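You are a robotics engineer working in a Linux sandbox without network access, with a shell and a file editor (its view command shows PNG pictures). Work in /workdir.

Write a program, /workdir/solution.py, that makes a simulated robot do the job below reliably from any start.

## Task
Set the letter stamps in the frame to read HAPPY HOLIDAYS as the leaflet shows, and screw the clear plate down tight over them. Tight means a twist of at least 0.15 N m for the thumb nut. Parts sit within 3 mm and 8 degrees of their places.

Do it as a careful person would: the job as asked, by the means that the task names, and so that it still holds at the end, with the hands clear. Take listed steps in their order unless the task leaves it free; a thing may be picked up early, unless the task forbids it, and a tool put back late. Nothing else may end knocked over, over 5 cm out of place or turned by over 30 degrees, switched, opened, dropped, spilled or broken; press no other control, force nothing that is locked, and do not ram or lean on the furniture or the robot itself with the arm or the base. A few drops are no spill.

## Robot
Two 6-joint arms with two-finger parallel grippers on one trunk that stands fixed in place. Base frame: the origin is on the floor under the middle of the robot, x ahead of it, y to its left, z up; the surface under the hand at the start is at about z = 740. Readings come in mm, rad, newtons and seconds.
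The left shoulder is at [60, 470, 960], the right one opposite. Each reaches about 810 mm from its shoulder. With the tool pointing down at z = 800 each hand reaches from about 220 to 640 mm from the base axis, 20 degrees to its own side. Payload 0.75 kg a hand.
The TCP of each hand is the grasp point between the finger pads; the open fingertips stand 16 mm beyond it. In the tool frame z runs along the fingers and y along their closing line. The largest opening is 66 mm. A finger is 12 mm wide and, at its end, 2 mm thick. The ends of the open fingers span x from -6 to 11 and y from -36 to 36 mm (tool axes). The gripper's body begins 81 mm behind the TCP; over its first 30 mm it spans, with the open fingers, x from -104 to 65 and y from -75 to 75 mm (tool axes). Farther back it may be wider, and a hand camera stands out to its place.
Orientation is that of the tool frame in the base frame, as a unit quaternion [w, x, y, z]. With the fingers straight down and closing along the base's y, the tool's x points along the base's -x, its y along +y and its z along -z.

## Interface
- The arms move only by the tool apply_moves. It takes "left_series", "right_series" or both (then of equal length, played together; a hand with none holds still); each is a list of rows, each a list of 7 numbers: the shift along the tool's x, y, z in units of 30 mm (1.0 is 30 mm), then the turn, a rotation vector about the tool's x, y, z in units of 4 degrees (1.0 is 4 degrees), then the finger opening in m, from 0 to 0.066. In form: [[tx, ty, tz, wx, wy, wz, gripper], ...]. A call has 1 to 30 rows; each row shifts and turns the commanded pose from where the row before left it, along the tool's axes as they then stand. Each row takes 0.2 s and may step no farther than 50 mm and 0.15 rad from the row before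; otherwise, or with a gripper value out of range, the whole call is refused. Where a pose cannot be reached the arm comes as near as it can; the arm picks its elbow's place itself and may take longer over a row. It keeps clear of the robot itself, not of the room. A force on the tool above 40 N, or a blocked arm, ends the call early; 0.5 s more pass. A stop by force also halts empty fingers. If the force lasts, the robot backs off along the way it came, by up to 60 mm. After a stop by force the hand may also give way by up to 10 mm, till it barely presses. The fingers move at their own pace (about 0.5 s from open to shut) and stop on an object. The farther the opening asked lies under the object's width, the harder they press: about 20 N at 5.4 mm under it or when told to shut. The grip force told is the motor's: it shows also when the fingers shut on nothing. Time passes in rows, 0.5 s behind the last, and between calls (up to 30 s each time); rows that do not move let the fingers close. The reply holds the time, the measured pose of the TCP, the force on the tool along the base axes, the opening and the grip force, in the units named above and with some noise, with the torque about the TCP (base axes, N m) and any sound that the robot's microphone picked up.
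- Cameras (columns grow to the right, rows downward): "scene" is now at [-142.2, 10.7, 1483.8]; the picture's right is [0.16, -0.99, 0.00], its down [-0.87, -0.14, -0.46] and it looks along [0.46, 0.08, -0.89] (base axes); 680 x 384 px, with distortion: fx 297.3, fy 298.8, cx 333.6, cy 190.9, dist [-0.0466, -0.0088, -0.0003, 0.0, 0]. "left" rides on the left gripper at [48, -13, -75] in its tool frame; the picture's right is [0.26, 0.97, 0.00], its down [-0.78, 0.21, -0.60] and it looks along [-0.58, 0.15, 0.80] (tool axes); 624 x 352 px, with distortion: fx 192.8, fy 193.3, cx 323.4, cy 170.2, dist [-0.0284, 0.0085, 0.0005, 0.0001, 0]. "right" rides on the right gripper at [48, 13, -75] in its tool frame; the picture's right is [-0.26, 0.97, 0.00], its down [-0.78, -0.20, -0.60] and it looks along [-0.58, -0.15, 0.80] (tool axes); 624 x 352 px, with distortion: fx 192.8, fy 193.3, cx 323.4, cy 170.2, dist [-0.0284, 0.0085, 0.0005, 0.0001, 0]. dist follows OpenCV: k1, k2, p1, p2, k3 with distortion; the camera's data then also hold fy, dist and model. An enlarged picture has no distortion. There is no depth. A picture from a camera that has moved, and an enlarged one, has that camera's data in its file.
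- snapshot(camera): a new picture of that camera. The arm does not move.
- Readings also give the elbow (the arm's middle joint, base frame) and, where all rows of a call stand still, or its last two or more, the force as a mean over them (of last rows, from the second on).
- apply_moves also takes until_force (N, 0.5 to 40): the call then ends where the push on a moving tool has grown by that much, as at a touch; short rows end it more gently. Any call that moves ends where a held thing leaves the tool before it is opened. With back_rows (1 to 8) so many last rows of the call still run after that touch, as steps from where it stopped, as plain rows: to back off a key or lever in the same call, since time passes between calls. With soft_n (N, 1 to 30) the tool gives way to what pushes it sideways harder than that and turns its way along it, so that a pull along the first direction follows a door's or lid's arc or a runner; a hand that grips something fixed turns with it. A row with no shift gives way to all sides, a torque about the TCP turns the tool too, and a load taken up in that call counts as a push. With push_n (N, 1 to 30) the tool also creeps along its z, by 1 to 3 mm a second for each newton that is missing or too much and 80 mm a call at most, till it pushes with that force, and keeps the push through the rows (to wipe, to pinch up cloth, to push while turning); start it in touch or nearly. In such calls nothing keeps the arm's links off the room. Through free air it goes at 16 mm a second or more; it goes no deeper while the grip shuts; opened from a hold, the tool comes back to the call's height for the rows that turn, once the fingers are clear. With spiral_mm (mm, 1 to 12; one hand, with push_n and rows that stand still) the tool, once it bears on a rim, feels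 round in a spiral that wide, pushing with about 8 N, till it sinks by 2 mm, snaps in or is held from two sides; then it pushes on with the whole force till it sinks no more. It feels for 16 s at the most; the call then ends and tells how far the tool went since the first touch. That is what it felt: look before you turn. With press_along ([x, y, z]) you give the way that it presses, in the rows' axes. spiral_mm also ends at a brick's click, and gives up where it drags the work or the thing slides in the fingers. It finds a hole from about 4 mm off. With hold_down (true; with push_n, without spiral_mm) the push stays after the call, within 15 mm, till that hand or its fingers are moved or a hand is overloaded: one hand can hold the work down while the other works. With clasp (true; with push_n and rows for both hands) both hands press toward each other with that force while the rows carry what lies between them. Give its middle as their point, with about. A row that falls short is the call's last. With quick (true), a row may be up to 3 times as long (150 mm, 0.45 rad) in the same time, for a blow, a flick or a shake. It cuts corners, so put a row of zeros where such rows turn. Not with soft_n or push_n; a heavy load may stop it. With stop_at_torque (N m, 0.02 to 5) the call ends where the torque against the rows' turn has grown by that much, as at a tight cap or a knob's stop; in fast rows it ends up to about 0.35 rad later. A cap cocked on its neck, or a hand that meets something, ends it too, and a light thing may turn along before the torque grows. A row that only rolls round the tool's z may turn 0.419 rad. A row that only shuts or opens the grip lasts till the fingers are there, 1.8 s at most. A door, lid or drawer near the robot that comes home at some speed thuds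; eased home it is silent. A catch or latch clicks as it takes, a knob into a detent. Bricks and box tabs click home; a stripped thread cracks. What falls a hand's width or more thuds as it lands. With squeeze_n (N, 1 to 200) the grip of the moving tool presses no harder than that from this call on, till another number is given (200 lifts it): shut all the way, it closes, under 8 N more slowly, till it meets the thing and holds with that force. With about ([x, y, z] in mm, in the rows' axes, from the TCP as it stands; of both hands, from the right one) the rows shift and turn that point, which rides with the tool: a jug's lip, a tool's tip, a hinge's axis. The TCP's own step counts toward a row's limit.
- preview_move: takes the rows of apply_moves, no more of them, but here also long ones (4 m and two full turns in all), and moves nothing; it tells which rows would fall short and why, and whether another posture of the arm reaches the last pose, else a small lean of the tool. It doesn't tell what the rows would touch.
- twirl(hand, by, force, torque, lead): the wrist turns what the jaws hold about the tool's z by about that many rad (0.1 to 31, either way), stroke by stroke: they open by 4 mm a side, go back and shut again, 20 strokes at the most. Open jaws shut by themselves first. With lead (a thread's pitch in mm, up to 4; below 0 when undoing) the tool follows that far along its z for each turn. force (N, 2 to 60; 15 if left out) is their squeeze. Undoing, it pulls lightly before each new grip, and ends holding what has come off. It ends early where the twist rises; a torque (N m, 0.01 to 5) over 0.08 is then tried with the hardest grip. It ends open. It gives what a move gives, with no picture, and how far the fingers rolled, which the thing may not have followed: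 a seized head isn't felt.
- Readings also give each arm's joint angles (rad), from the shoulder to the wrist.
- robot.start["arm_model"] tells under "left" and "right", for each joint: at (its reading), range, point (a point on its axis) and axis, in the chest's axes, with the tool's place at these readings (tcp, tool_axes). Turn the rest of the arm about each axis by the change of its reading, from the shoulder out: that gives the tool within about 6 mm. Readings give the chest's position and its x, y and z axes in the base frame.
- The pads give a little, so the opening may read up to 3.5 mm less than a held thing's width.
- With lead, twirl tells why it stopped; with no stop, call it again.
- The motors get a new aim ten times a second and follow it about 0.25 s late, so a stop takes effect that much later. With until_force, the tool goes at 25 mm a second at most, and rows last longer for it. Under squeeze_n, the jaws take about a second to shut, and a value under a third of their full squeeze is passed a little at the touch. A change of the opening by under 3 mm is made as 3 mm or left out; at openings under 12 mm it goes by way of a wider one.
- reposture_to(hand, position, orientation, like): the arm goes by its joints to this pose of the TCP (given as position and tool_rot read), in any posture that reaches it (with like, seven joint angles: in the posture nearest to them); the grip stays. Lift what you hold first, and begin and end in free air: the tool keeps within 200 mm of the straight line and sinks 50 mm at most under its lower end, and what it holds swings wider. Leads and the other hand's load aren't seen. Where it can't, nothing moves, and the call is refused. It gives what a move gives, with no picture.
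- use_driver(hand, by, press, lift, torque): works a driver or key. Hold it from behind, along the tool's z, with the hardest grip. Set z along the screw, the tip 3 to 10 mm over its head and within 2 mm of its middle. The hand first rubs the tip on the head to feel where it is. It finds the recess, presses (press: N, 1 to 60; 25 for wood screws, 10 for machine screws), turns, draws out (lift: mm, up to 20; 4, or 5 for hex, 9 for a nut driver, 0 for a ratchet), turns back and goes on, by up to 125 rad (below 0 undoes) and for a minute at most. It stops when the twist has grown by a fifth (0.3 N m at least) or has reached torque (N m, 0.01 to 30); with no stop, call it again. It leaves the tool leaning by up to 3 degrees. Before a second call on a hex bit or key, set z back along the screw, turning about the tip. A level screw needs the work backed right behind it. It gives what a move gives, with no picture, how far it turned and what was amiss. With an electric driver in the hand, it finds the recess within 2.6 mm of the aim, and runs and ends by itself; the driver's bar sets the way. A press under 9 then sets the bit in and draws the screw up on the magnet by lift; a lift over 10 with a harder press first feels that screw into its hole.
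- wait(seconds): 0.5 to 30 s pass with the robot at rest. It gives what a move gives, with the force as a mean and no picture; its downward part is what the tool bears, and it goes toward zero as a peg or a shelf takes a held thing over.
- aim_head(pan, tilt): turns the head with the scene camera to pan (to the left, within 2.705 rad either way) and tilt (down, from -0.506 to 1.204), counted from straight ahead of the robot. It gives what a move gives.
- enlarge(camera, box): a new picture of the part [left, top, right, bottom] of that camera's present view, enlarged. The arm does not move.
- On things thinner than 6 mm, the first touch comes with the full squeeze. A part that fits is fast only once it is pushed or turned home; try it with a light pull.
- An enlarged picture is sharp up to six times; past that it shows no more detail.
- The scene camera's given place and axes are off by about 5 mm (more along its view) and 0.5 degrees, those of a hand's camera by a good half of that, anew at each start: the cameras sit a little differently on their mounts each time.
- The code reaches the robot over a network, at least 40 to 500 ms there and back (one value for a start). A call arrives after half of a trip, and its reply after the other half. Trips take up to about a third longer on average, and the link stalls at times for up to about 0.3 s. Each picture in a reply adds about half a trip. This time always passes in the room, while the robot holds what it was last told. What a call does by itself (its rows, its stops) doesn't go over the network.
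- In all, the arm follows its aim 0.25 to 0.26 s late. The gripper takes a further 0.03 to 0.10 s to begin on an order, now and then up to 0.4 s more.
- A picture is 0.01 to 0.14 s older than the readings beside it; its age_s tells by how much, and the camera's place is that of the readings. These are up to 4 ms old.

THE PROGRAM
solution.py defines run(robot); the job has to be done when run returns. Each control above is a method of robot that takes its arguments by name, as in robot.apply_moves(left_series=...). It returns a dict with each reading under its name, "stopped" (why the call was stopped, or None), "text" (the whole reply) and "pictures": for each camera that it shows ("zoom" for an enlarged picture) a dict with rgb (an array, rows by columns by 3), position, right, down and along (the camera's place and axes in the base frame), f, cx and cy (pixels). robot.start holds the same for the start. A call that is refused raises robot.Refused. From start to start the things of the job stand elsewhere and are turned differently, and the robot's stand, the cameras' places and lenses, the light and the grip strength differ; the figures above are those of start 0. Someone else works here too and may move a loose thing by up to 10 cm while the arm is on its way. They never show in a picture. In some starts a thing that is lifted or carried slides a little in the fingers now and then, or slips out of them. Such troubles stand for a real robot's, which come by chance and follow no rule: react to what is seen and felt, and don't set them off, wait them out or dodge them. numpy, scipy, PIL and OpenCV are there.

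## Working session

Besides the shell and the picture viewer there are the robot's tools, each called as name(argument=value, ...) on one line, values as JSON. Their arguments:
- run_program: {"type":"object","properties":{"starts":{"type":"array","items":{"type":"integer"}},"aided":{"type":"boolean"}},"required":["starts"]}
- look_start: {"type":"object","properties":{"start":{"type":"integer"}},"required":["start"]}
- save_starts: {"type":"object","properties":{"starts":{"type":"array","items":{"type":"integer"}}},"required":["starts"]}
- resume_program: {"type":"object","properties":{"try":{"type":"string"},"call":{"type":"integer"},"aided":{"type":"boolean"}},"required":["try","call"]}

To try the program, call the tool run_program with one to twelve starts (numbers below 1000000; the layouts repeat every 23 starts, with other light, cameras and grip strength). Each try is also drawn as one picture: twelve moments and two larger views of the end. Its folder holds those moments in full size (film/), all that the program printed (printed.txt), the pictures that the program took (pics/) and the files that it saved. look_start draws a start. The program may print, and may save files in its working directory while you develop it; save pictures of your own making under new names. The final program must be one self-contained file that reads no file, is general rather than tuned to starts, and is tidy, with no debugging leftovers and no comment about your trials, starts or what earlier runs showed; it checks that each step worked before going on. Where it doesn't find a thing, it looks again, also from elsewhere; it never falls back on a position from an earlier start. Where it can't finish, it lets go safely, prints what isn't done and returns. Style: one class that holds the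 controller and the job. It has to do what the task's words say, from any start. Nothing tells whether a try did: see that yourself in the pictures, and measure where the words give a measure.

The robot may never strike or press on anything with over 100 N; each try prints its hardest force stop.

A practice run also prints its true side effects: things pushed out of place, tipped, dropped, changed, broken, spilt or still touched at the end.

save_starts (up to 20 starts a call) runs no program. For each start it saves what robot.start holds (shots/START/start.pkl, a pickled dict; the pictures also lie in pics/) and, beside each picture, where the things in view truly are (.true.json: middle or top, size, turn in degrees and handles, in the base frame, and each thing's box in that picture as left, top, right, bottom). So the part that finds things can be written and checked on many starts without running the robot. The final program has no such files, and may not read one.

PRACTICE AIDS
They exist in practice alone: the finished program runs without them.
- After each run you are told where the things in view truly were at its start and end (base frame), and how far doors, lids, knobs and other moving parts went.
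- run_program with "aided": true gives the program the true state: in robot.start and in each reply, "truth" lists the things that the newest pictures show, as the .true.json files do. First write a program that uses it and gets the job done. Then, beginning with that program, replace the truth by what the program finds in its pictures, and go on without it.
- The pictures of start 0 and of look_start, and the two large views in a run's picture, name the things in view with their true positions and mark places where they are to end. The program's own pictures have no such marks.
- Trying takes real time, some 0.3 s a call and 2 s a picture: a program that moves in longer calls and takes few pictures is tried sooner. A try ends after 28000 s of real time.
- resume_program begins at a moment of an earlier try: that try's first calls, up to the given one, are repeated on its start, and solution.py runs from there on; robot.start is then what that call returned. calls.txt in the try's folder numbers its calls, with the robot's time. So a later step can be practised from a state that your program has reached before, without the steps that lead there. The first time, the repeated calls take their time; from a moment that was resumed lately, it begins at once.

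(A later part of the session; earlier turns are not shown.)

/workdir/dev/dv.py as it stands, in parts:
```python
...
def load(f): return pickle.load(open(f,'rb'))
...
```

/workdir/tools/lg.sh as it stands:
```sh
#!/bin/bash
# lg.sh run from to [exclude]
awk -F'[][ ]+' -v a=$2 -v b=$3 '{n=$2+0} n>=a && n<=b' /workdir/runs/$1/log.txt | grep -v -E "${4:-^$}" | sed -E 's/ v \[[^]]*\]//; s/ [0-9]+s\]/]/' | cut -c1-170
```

View /workdir/runs/033_start64/film.png

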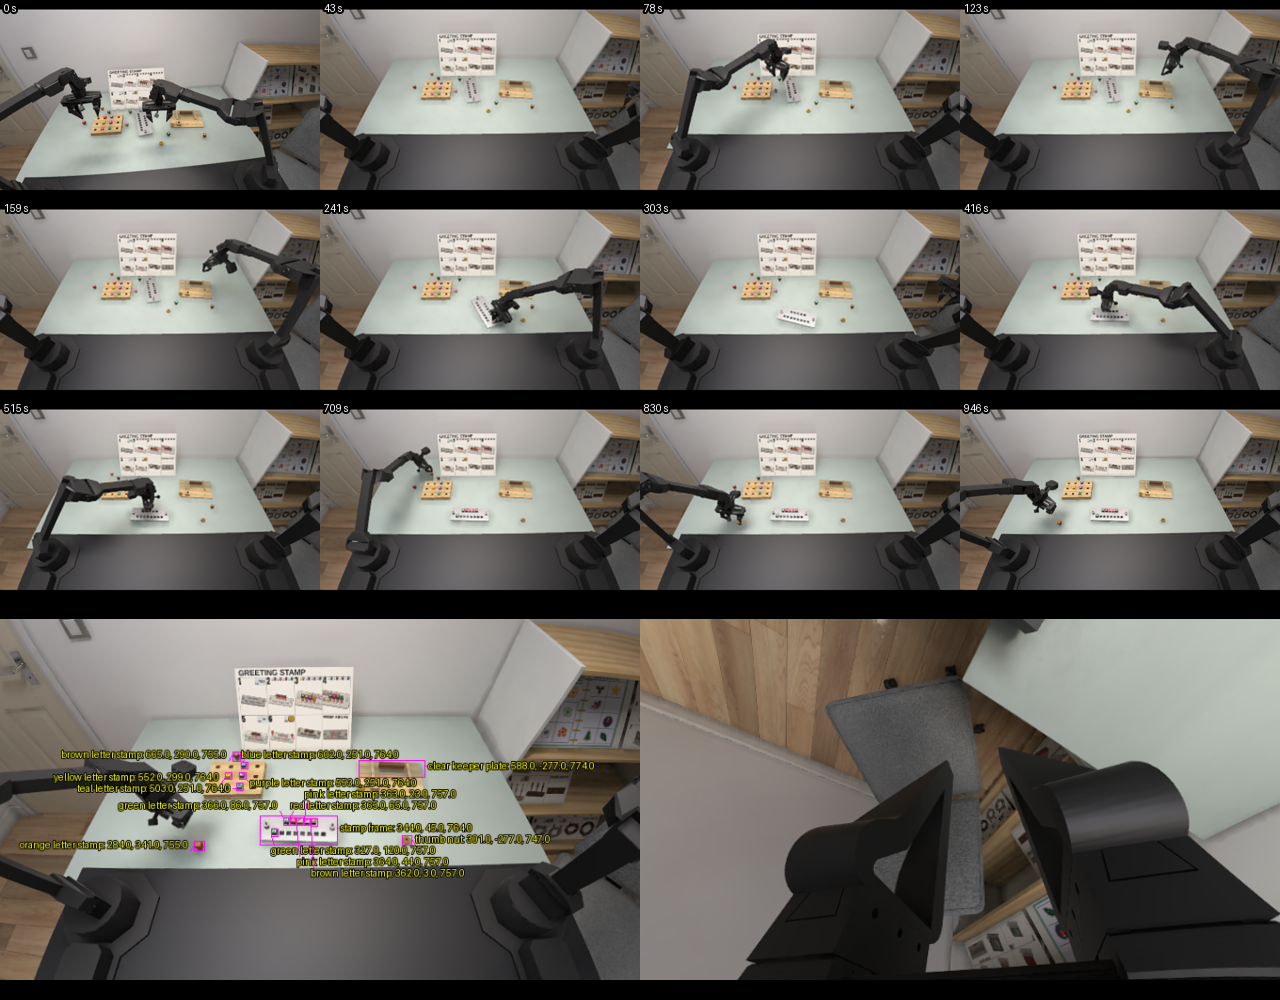

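```bash
cd /workdir && cat > /tmp/t1.py <<'EOF'
import pickle,numpy as np,sys
np.set_printoptions(precision=2,suppress=True,linewidth=200)
tr,dr=pickle.load(open(f'/workdir/runs/{sys.argv[1]}/trace.pkl','rb'))
a,b,h=int(sys.argv[2]),int(sys.argv[3]),sys.argv[4]
for c,k,kw,r in tr:
    if a<=c<=b:
        n=len(kw.get('left_series') or kw.get('right_series') or [])
        print(c,k,list(kw)[0],n,'t%.1f'%r['time_s'],r[h+'_position'],np.array(r[h+'_joint angles']),r[h+'_wrist_force'],r[h+'_finger_gap'],(r['stopped'] or '')[:400])
for d in dr:
    if a<=d['call']<=b: print(d['call'],d['arm'],'c0',d['c0'],'cN',d['c'][-1],'q',d['q'],len(d['c']))
EOF
python3 /tmp/t1.py 033_start64 376 404 left; python3 /tmp/t1.py 033_start64 126 136 right; sed -n 388,402p runs/033_start64/calls.txt | cut -c1-200
```

```text
376 apply_moves left_series 13 t793.8 [298.6, 338.0, 811.6] [ 0.56  0.13  0.    2.37  3.01 -0.68 -1.08] [4.3, -2.5, -1.6] 16.8 
377 reposture_to hand 0 t794.9 [298.1, 338.5, 811.7] [ 0.56  0.13  0.    2.37  3.01 -0.68 -1.08] [1.6, -0.4, -0.7] 16.8 
379 apply_moves left_series 6 t797.6 [297.7, 339.3, 779.8] [ 0.56  0.23  0.    2.39  3.   -0.56 -1.06] [-0.5, 0.5, -0.2] 16.8 
380 apply_moves left_series 5 t799.5 [297.8, 339.6, 775.3] [ 0.56  0.25  0.    2.39  3.   -0.54 -1.07] [-2.1, 0.2, 12.6] 16.8 
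381 apply_moves left_series 1 t800.5 [298.0, 339.0, 775.3] [ 0.56  0.25  0.    2.39  3.   -0.54 -1.07] [-1.7, -0.1, 2.7] 27.8 
382 apply_moves left_series 7 t802.8 [297.6, 340.0, 808.4] [ 0.56  0.14  0.    2.37  3.02 -0.67 -1.09] [1.4, 0.0, -2.7] 27.8 
383 apply_moves left_series 30 t805.6 [333.7, 446.1, 944.4] [ 0.15 -0.18  0.    2.18  3.05 -1.17 -1.87] [-0.2, -0.7, -6.3] 27.8 
384 apply_moves left_series 5 t807.5 [311.3, 447.9, 938.0] [ 0.15 -0.27  0.    2.28  3.05 -1.12 -1.88] [2.4, -0.4, -2.6] 27.8 
393 apply_moves left_series 26 t819.3 [604.2, 201.2, 781.8] [ 0.5   1.16  0.    0.57  3.   -1.36 -2.24] [11.5, -6.8, 3.0] 55.7 stopped in row 23 (left hand): the force on the tool passed its limit at 40 N (the readings are from after the stop); the commanded pose is now the measured one
394 reposture_to hand 0 t820.3 [604.7, 200.8, 781.9] [ 0.5   1.16  0.    0.56  3.   -1.36 -2.23] [-3.8, 0.6, -0.7] 52.8 
395 apply_moves left_series 7 t822.6 [604.5, 200.6, 819.8] [ 0.5   1.11  0.    0.53  3.01 -1.44 -2.24] [0.1, 0.2, -0.1] 55.7 
396 apply_moves left_series 26 t828.8 [290.0, 346.0, 807.7] [ 0.54  0.12  0.    2.4   3.04 -0.66 -2.71] [2.2, -0.7, -4.2] 55.7 
397 reposture_to hand 0 t829.8 [289.8, 346.3, 807.8] [ 0.54  0.12  0.    2.4   3.04 -0.66 -2.71] [0.4, 0.0, -1.7] 55.7 
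399 apply_moves left_series 17 t832.2 [291.4, 341.6, 807.5] [ 0.55  0.12  0.    2.4   3.04 -0.64 -3.05] [4.0, -2.0, -3.6] 55.7 
400 reposture_to hand 0 t833.2 [291.6, 341.4, 807.6] [ 0.55  0.12  0.    2.41  3.04 -0.64 -3.05] [-0.2, 0.1, -2.2] 55.7 
402 apply_moves left_series 14 t834.9 [291.1, 340.0, 807.6] [ 0.57  0.12  0.    2.41  3.02 -0.64 -3.05] [2.5, -0.2, -0.2] 55.7 
403 reposture_to hand 0 t836.0 [290.7, 339.8, 807.7] [ 0.57  0.12  0.    2.41  3.02 -0.64 -3.06] [-1.9, 0.3, -2.2] 55.7 
376 left c0 [-0.95 -0.91  1.36  0.1   1.14 -2.41] cN [-0.56 -1.26  2.17  0.13  0.68 -2.06] q [-0.56 -1.25  2.17  0.13  0.68 -2.06] 13
379 left c0 [-0.56 -1.26  2.17  0.13  0.68 -2.06] cN [-0.56 -1.16  2.19  0.14  0.56 -2.08] q [-0.56 -1.14  2.19  0.15  0.56 -2.08] 6
380 left c0 [-0.56 -1.16  2.19  0.14  0.56 -2.08] cN [-0.56 -1.13  2.19  0.15  0.53 -2.09] q [-0.56 -1.13  2.19  0.15  0.54 -2.08] 5
381 left c0 [-0.56 -1.13  2.19  0.15  0.53 -2.09] cN [-0.56 -1.13  2.19  0.15  0.53 -2.09] q [-0.56 -1.13  2.19  0.14  0.54 -2.08] 1
382 left c0 [-0.56 -1.13  2.19  0.15  0.53 -2.09] cN [-0.56 -1.26  2.17  0.12  0.67 -2.06] q [-0.56 -1.24  2.18  0.12  0.67 -2.05] 7
384 left c0 [-0.56 -1.26  2.17  0.12  0.67 -2.06] cN [ 1.19 -1.74  1.84  0.05  1.5   0.43] q [-0.16 -1.64  2.09  0.1   1.12 -1.27] 35
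395 left c0 [-0.5  -0.25  0.37  0.14  1.35 -0.9 ] cN [-0.5  -0.29  0.33  0.14  1.43 -0.9 ] q [-0.5  -0.27  0.35  0.13  1.43 -0.9 ] 7
396 left c0 [-0.5  -0.29  0.33  0.14  1.43 -0.9 ] cN [-0.52 -1.28  2.21  0.05  0.66 -0.39] q [-0.54 -1.26  2.21  0.1   0.66 -0.44] 26
399 left c0 [-0.54 -1.27  2.21  0.1   0.66 -0.44] cN [-0.54 -1.29  2.21  0.06  0.59  1.14] q [-0.55 -1.26  2.21  0.1   0.64 -0.09] 17
402 left c0 [-0.55 -1.27  2.21  0.1   0.64 -0.09] cN [-0.54 -1.29  2.21  0.06  0.6   1.15] q [-0.57 -1.26  2.21  0.12  0.64 -0.09] 14
127 apply_moves right_series 6 t282.7 [247.7, -123.7, 803.9] [0.98 0.41 0.   1.95 0.28 0.78 1.47] [-2.7, -3.2, -0.4] 26.4 
128 apply_moves right_series 8 t285.2 [248.2, -125.7, 777.0] [0.98 0.47 0.   1.96 0.29 0.71 1.45] [2.3, 2.4, -1.1] 26.4 
129 apply_moves right_series 3 t286.6 [248.3, -124.7, 777.3] [0.98 0.47 0.   1.96 0.29 0.71 1.45] [1.7, 4.0, -0.7] 26.4 
130 apply_moves right_series 1 t287.9 [248.2, -124.9, 777.2] [0.98 0.47 0.   1.96 0.29 0.71 1.45] [0.3, 0.5, 0.4] 15.4 
131 apply_moves right_series 18 t290.9 [305.3, -97.9, 775.2] [0.9  0.64 0.   1.64 0.24 0.93 1.17] [6.0, 6.8, 1.7] 15.7 stopped in row 11 (right hand): the force on the tool passed its limit at 40 N (the readings are from after the stop); the commanded pose is now the measured one
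132 reposture_to hand 0 t291.9 [305.2, -97.9, 775.2] [0.9  0.64 0.   1.64 0.24 0.93 1.17] [-2.5, -1.6, -0.4] 15.7 
133 apply_moves right_series 1 t293.4 [305.5, -97.6, 775.3] [0.9  0.64 0.   1.64 0.24 0.93 1.17] [2.2, 2.0, -0.7] 26.7 
134 apply_moves right_series 7 t295.6 [304.8, -97.9, 809.7] [0.9  0.56 0.   1.64 0.23 1.   1.19] [1.7, 2.3, -0.6] 26.7 
135 apply_moves right_series 30 t302.5 [227.4, -653.1, 1022.2] [-0.84 -0.36  0.    2.06  0.02  1.44 -0.2 ] [0.4, -0.9, -4.2] 26.7 
136 apply_moves right_series 8 t305.0 [154.8, -698.0, 1031.5] [-1.2  -0.37  0.    2.04  0.02  1.47 -0.46] [-0.2, -1.5, 1.3] 26.7 
127 right c0 [ 0.98 -1.04  1.73  0.26  0.85  1.5 ] cN [ 0.98 -0.99  1.75  0.27  0.78  1.48] q [ 0.98 -0.97  1.75  0.27  0.78  1.48] 6
128 right c0 [ 0.98 -0.99  1.75  0.27  0.78  1.48] cN [ 0.98 -0.93  1.76  0.29  0.71  1.45] q [ 0.98 -0.9   1.76  0.29  0.71  1.44] 8
129 right c0 [ 0.98 -0.93  1.76  0.29  0.71  1.45] cN [ 0.98 -0.93  1.76  0.29  0.71  1.45] q [ 0.98 -0.9   1.76  0.29  0.71  1.45] 3
130 right c0 [ 0.98 -0.93  1.76  0.29  0.71  1.45] cN [ 0.98 -0.93  1.76  0.29  0.71  1.45] q [ 0.98 -0.9   1.76  0.29  0.71  1.45] 1
133 right c0 [ 0.9  -0.76  1.44  0.24  0.93  1.17] cN [ 0.9  -0.76  1.44  0.24  0.93  1.17] q [ 0.9  -0.74  1.45  0.24  0.93  1.17] 1
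134 right c0 [ 0.9  -0.76  1.44  0.24  0.93  1.17] cN [ 0.9  -0.83  1.43  0.23  1.01  1.19] q [ 0.9  -0.81  1.44  0.23  1.    1.19] 7
136 right c0 [ 0.9  -0.83  1.43  0.23  1.01  1.19] cN [-1.2  -1.75  1.84  0.03  1.47 -0.46] q [-1.2  -1.74  1.84  0.02  1.47 -0.46] 38
388 810.6 s enlarge
389 811.1 s enlarge
390 811.7 s enlarge
391 819.3 s apply_moves
392 820.3 s reposture_to
393 822.6 s apply_moves
394 828.8 s apply_moves
395 829.8 s reposture_to
396 830.2 s enlarge
397 832.2 s apply_moves
398 833.2 s reposture_to
399 833.6 s enlarge
400 834.9 s apply_moves
401 836.0 s reposture_to
402 836.3 s enlarge
```

```bash
cd /workdir && cat > /tmp/t2.py <<'EOF'
import pickle,numpy as np,sys,glob
np.set_printoptions(precision=2,suppress=True,linewidth=200)
for p in sorted(glob.glob('/workdir/runs/03[1-3]*/trace.pkl')):
    tr,dr=pickle.load(open(p,'rb'))
    out=[]
    for h in ('left','right'):
        J=np.array([r[h+'_joint angles'] for c,k,kw,r in tr]);C=[t[0] for t in tr]
        bad=np.flatnonzero((abs(J[:,4])>1.9)|(J[:,5]<0.05))
        out.append(f"{h} minpitch {J[:,5].min():.2f} maxtw {abs(J[:,4]).max():.2f} maxroll {abs(J[:,6]).max():.2f} "+(f"BAD from {C[bad[0]]}" if len(bad) else ''))
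    print(p.split('/')[-2],*out)
EOF
python3 /tmp/t2.py; python3 - <<'EOF'
import pickle
s=pickle.load(open('/workdir/shots/0/start.pkl','rb'))
print(s['arm_model']['left'])
EOF
```

```text
031_start46 left minpitch 0.43 maxtw 1.30 maxroll 2.75  right minpitch 0.48 maxtw 0.87 maxroll 2.75 
031_start47 left minpitch 0.33 maxtw 1.11 maxroll 2.88  right minpitch 0.32 maxtw 1.28 maxroll 2.73 
031_start48 left minpitch 0.42 maxtw 1.22 maxroll 2.78  right minpitch 0.51 maxtw 0.79 maxroll 2.88 
031_start49 left minpitch 0.35 maxtw 1.14 maxroll 2.76  right minpitch 0.44 maxtw 0.79 maxroll 2.85 
031_start50 left minpitch 0.41 maxtw 1.11 maxroll 2.88  right minpitch 0.50 maxtw 1.16 maxroll 2.76 
031_start51 left minpitch 0.37 maxtw 1.41 maxroll 3.01  right minpitch 0.50 maxtw 0.61 maxroll 2.78 
031_start52 left minpitch 0.33 maxtw 1.55 maxroll 2.77  right minpitch 0.60 maxtw 0.80 maxroll 2.85 
031_start53 left minpitch 0.55 maxtw 0.93 maxroll 2.71  right minpitch 0.50 maxtw 1.13 maxroll 2.81 
031_start54 left minpitch 0.41 maxtw 1.12 maxroll 2.79  right minpitch 0.40 maxtw 1.19 maxroll 2.88 
031_start55 left minpitch 0.41 maxtw 1.11 maxroll 2.83  right minpitch 0.44 maxtw 0.96 maxroll 2.72 
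031_start56 left minpitch 0.37 maxtw 1.15 maxroll 2.83  right minpitch 0.60 maxtw 0.81 maxroll 2.81 
031_start57 left minpitch 0.35 maxtw 1.20 maxroll 2.88  right minpitch 0.35 maxtw 0.87 maxroll 2.78 
032_start12 left minpitch 0.37 maxtw 1.25 maxroll 2.80  right minpitch 0.50 maxtw 1.08 maxroll 2.77 
032_start13 left minpitch 0.36 maxtw 1.13 maxroll 2.88  right minpitch 0.35 maxtw 1.11 maxroll 2.75 
032_start14 left minpitch 0.36 maxtw 1.53 maxroll 2.80  right minpitch 0.35 maxtw 0.97 maxroll 2.83 
032_start15 left minpitch 0.48 maxtw 0.92 maxroll 2.63  right minpitch 0.37 maxtw 0.93 maxroll 2.84 
032_start16 left minpitch 0.35 maxtw 1.16 maxroll 2.80  right minpitch 0.32 maxtw 0.98 maxroll 2.79 
032_start17 left minpitch 0.31 maxtw 1.80 maxroll 3.06  right minpitch 0.31 maxtw 0.87 maxroll 2.88 
032_start18 left minpitch 0.56 maxtw 1.03 maxroll 2.73  right minpitch 0.45 maxtw 0.70 maxroll 2.88 
032_start19 left minpitch 0.32 maxtw 0.88 maxroll 2.77  right minpitch 0.52 maxtw 0.59 maxroll 2.70 
032_start20 left minpitch 0.49 maxtw 1.18 maxroll 2.88  right minpitch 0.49 maxtw 0.62 maxroll 2.56 
032_start21 left minpitch 0.35 maxtw 1.49 maxroll 2.86  right minpitch 0.46 maxtw 1.13 maxroll 2.72 
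032_start22 left minpitch 0.39 maxtw 1.12 maxroll 2.75  right minpitch 0.50 maxtw 0.77 maxroll 2.79 
033_start58 left minpitch 0.39 maxtw 1.21 maxroll 2.77  right minpitch 0.49 maxtw 1.09 maxroll 2.74 
033_start59 left minpitch 0.42 maxtw 1.16 maxroll 2.86  right minpitch 0.46 maxtw 0.94 maxroll 2.73 
033_start60 left minpitch 0.36 maxtw 1.72 maxroll 2.78  right minpitch 0.39 maxtw 0.96 maxroll 2.88 
033_start61 left minpitch 0.60 maxtw 0.93 maxroll 2.69  right minpitch 0.38 maxtw 0.93 maxroll 2.88 
033_start62 left minpitch 0.45 maxtw 1.06 maxroll 2.78  right minpitch 0.47 maxtw 0.74 maxroll 2.75 
033_start63 left minpitch 0.32 maxtw 1.22 maxroll 2.78  right minpitch 0.40 maxtw 0.88 maxroll 2.84 
033_start64 left minpitch -1.44 maxtw 3.05 maxroll 3.07 BAD from 346 right minpitch 0.47 maxtw 0.59 maxroll 2.66 
033_start65 left minpitch 0.37 maxtw 1.23 maxroll 2.78  right minpitch 0.37 maxtw 0.65 maxroll 2.87 
033_start66 left minpitch 0.48 maxtw 1.08 maxroll 2.88  right minpitch 0.49 maxtw 0.80 maxroll 2.88 
033_start67 left minpitch 0.44 maxtw 1.36 maxroll 2.77  right minpitch 0.46 maxtw 1.13 maxroll 2.78 
033_start68 left minpitch 0.41 maxtw 1.23 maxroll 2.82  right minpitch 0.47 maxtw 0.72 maxroll 2.78 
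033_start74 left minpitch 0.43 maxtw 0.90 maxroll 2.76  right minpitch 0.32 maxtw 0.77 maxroll 2.83 
{'at': [0.61732, 0.06528, 0.0, 1.58109, 0.00175, 1.50674, 0.61558], 'range': [[-3.05433, 3.05433], [-1.81514, 1.22173], [0.0, 0.0], [0.03491, 3.10669], [-3.05433, 3.05433], [-1.8326, 2.19911], [-3.05433, 3.05433]], 'point': [[60.0, 470.0, -48.0], [60.0, 470.0, 0.0], [60.0, 470.0, 0.0], [124.4, 424.3, 295.5], [287.0, 308.8, 280.4], [368.4, 251.1, 272.8], [367.3, 251.7, 168.1]], 'axis': [[0.0, 0.0, -1.0], [0.5788, 0.8154, 0.0], [0.0, 0.0, 0.0], [0.5788, 0.8154, 0.0], [-0.8131, 0.5772, 0.0755], [0.5787, 0.8155, -0.0018], [0.0104, -0.0052, 0.9999]], 'slides': [False, False, False, False, False, False, False], 'tcp': [366.4, 252.2, 73.1], 'tool_axes': [[-1.0, 0.0007, 0.0096], [0.0007, 1.0, 0.0052], [-0.0096, 0.0052, -0.9999]]}
```

```bash
cd /workdir && python3 /tmp/t1.py 033_start64 338 352 left;  tools/lg.sh 033_start64 336 352 "settle"; cat > /tmp/t3.py <<'EOF'
import pickle,numpy as np,sys
np.set_printoptions(precision=2,suppress=True,linewidth=200)
tr,dr=pickle.load(open(f'/workdir/runs/{sys.argv[1]}/trace.pkl','rb'))
for d in dr:
    if d['call']==int(sys.argv[2]): print(d['c0']);print(d['c'])
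EOF
python3 /tmp/t3.py 033_start64 346; python3 /tmp/t3.py 033_start64 347
```

```text
338 apply_moves left_series 3 t718.6 [709.5, 346.8, 771.3] [ 0.11  1.14  0.    0.71  0.33  0.93 -0.84] [5.9, -1.1, -1.4] 27.8 
339 apply_moves left_series 1 t719.8 [709.3, 346.9, 771.3] [ 0.11  1.14  0.    0.71  0.34  0.93 -0.83] [14.4, -1.5, 0.4] 16.8 
340 apply_moves left_series 7 t722.1 [709.1, 348.3, 805.8] [ 0.11  1.08  0.    0.71  0.31  0.99 -0.8 ] [-5.6, 1.1, -2.0] 16.8 
342 apply_moves left_series 26 t729.3 [331.4, 263.5, 810.7] [ 0.39  0.25  0.    2.3   0.88  0.62 -2.  ] [0.8, 0.4, -1.6] 16.8 
343 reposture_to hand 0 t730.3 [331.4, 263.5, 810.8] [ 0.39  0.25  0.    2.3   0.88  0.62 -2.  ] [-2.7, -0.3, -0.8] 16.8 
346 apply_moves left_series 24 t737.0 [323.5, 262.4, 853.3] [ 1.06  0.22  0.    2.24  2.21 -0.95 -0.46] [-2.2, 1.8, -1.7] 16.8 
348 apply_moves left_series 18 t743.3 [323.9, 262.5, 850.2] [ 1.06  0.23  0.    2.24  2.21 -0.94 -0.46] [0.7, 1.0, -3.5] 16.8 
349 reposture_to hand 0 t744.3 [323.8, 261.9, 850.5] [ 1.06  0.23  0.    2.24  2.21 -0.94 -0.46] [0.6, -0.7, -0.5] 16.8 
351 apply_moves left_series 11 t748.0 [343.5, 263.8, 785.4] [ 0.84  0.59  0.    1.81  2.74 -1.19 -0.56] [0.8, -0.9, 1.0] 16.8 
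352 apply_moves left_series 5 t749.9 [343.7, 264.2, 777.6] [ 0.84  0.61  0.    1.81  2.73 -1.18 -0.55] [-2.1, 3.4, -0.2] 16.8 
338 left c0 [-0.11 -0.26  0.5  -0.33  0.94  0.83] cN [-0.11 -0.27  0.5  -0.33  0.93  0.83] q [-0.11 -0.24  0.52 -0.34  0.93  0.84] 3
339 left c0 [-0.11 -0.27  0.5  -0.33  0.93  0.83] cN [-0.11 -0.27  0.5  -0.33  0.93  0.83] q [-0.11 -0.24  0.52 -0.33  0.93  0.83] 1
340 left c0 [-0.11 -0.27  0.5  -0.33  0.93  0.83] cN [-0.11 -0.33  0.5  -0.32  0.99  0.8 ] q [-0.11 -0.3   0.51 -0.31  0.99  0.8 ] 7
342 left c0 [-0.11 -0.33  0.5  -0.32  0.99  0.8 ] cN [-0.39 -1.13  2.1  -0.88  0.62  2.  ] q [-0.39 -1.12  2.1  -0.88  0.62  2.  ] 26
346 left c0 [-0.84 -0.8   1.61  0.41  1.19  3.01] cN [-0.38 -1.2   2.09 -0.8   0.67  1.91] q [-1.07 -1.15  2.05  0.93  0.95 -2.69] 5
348 left c0 [-0.84 -0.87  1.61  0.4   1.26 -2.56] cN [-0.84 -0.87  1.61  0.4   1.26 -2.56] q [-1.06 -1.14  2.05  0.93  0.94 -2.68] 12
351 left c0 [-1.06 -1.15  2.04  0.94  0.94 -2.69] cN [-0.84 -0.8   1.61  0.41  1.19 -2.59] q [-0.84 -0.78  1.61  0.4   1.19 -2.59] 11
352 left c0 [-0.84 -0.8   1.61  0.41  1.19 -2.59] cN [-0.84 -0.79  1.61  0.41  1.18 -2.6 ] q [-0.84 -0.76  1.61  0.41  1.18 -2.6 ] 5
[339]   gap 0.0 16.8 32.0
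[341]   m99 stamp O 0.71 [718.6, 345.2, 799.8] y48.2 t0.9 d [-0.2, 0.9, 0.2] 1.5
[341]   grip True [4.3, 0.9, 13.0] moved [0.5, 0.5, -0.6] [0.2, -1.4, -0.4]
[341]  plan stamp O left lean 29 False [340.0, 260.0, 763.0] y0.0 t0.0 [-0.39, -1.0, 2.11, -1.04, 0.56, 2.2] 0.6s
[344]   m100 stamp O 0.68 [342.0, 261.3, 799.4] y0.1 t0.2 d [0.0, -0.2, -0.2] 0.1
[344]   grip True [4.3, 0.9, 13.2] moved [-0.1, 0.0, 0.3] [86.8, -1.8, 157.6]
[346]  plan stamp O left lean 29 False [340.0, 260.0, 763.0] y0.0 t0.0 [-0.84, -0.77, 1.61, 0.41, 1.18, -2.59] 0.7s
[347]  plan stamp O left lean 29 False [340.0, 260.0, 763.0] y0.0 t0.0 [-0.84, -0.77, 1.61, 0.41, 1.18, -2.59] 0.7s
[350]   m101 stamp O 0.67 [323.9, 261.3, 832.1] y-37.7 t17.6 d [0.1, 0.1, -0.0] 0.1
[350]   grip True [4.1, 0.9, 13.4] moved [-0.1, 0.0, 0.1] [-0.0, -0.0, 0.1]
[352]   sink 2.5 miss [-0.6, 0.4, -0.7] F [-2.1, 3.4, -0.2]
[-0.84 -0.8   1.61  0.41  1.19  3.01]
[[-0.38 -1.17  2.09 -0.85  0.64  1.97]
 [-0.38 -1.19  2.09 -0.82  0.65  1.94]
 [-0.38 -1.21  2.08 -0.8   0.67  1.91]
 [-0.38 -1.21  2.08 -0.8   0.67  1.91]
 [-0.38 -1.2   2.09 -0.8   0.67  1.91]]
```

```bash
cd /workdir && tools/lg.sh 033_start64 133 160 "settle" | head -30; grep -n "suppress\|except" dev/job.py; python3 - <<'EOF'
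import pickle,numpy as np,glob,re
np.set_printoptions(precision=1,suppress=True,linewidth=200)
for p in sorted(glob.glob('/workdir/runs/033*/trace.pkl'))[:12]:
    tr,dr=pickle.load(open(p,'rb'));T={t[0]:t for t in tr}
    out=[]
    for d in dr:
        if not d['free'] and len(d['c'])>3 and d['held'] is None:
            r=T[d['call']][3];h=d['arm']
            if r[h+'_gripper_force']>10: out.append(str(np.array(r[h+'_wrist_force'])))
    print(p.split('/')[-2],*out[:6])
EOF
```

```text
[133]   gap 27 26.7 0.1
[144] SURVEY frame [328.8, -2.6, 759.1] y-106.8 t0.2
[144]   overview m26
[144]  DRAW 100.0 4 [328.8, -2.6, 757.5] y-106.8 t0.0 -> [349.1, 25.6, 757.5] y-96.7 t0.0
[148]   m27 frame 0.83 [329.9, -2.5, 757.1] y-106.9 t0.0 d [1.2, 0.1, -0.4] 0.1
[152]   gap 0.0 15.4 31.9
[154]   gap 27 26.4 0.1
[156]   m28 frame 0.81 [354.7, 21.2, 757.1] y-99.8 t0.0 d [5.1, -0.7, -0.4] 2.8
[156]  DRAWN [354.7, 21.2, 757.1] y-99.8 t0.0
[156]  DRAW -100.0 3 [354.7, 21.2, 757.5] y-99.8 t0.0 -> [347.7, 43.3, 757.5] y-93.0 t0.0
5:from contextlib import suppress
310:        with suppress(self.robot.Refused):
1586:            except (RuntimeError, self.robot.Refused) as error:
1595:            with suppress(RuntimeError, self.robot.Refused):
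1613:        except (RuntimeError, LookupError, self.robot.Refused) as trouble:
033_start58 [2.8 2.8 0.5] [1.6 0.3 0.6] [ 0.  -0.6  0.2]
033_start59 [ 4.4 -4.6 -0.6] [-0.8  1.2 -0.2] [-4.4  5.3 -3.7]
033_start60 [ 8.  -6.8  0.2] [ 8.2 -3.  -0.3] [ 0.8  0.4 -0.6] [-2.8 -0.9 -0.1]
033_start61 [4.8 1.6 1.9] [1.9 1.3 0.6] [-1.4 -1.1  0.1] [ 1.3 -6.   0. ] [ 3.2 -6.8  0. ]
033_start62 [-2.2 -9.9 -3.5] [  8.6 -13.3  -0.6] [-2.2  1.  -0.1]
033_start63 [2.5 0.9 0. ] [3. 2. 0.] [ 1.5 -3.5  0.5]
033_start64 [2.8 0.6 0.3] [ 7.5 12.4  0.3] [-3.3 -6.3 -2.5] [ 2.1 -3.9  0.3]
033_start65 [-2.8  8.5 -3.7] [ 6.  -0.7 -0.2] [1.4 1.3 0.4] [ 3.9 10.4  0.6]
033_start66 [-3.5 10.9 -2.3] [3.8 0.4 0.1] [ 4.1 -7.   1. ]
033_start67 [ 4.7 -4.9  0.4] [ 3.9 -3.7 -1.8]
033_start68 [ 6.3 -5.   0.9] [ 2.  -2.5 -1.1] [ 0.5 -1.8  0.3] [-2.9  4.2  0.3]
033_start74 [ 0.3  3.4 -0.9] [ 0.1 -0.1  0.5]
```

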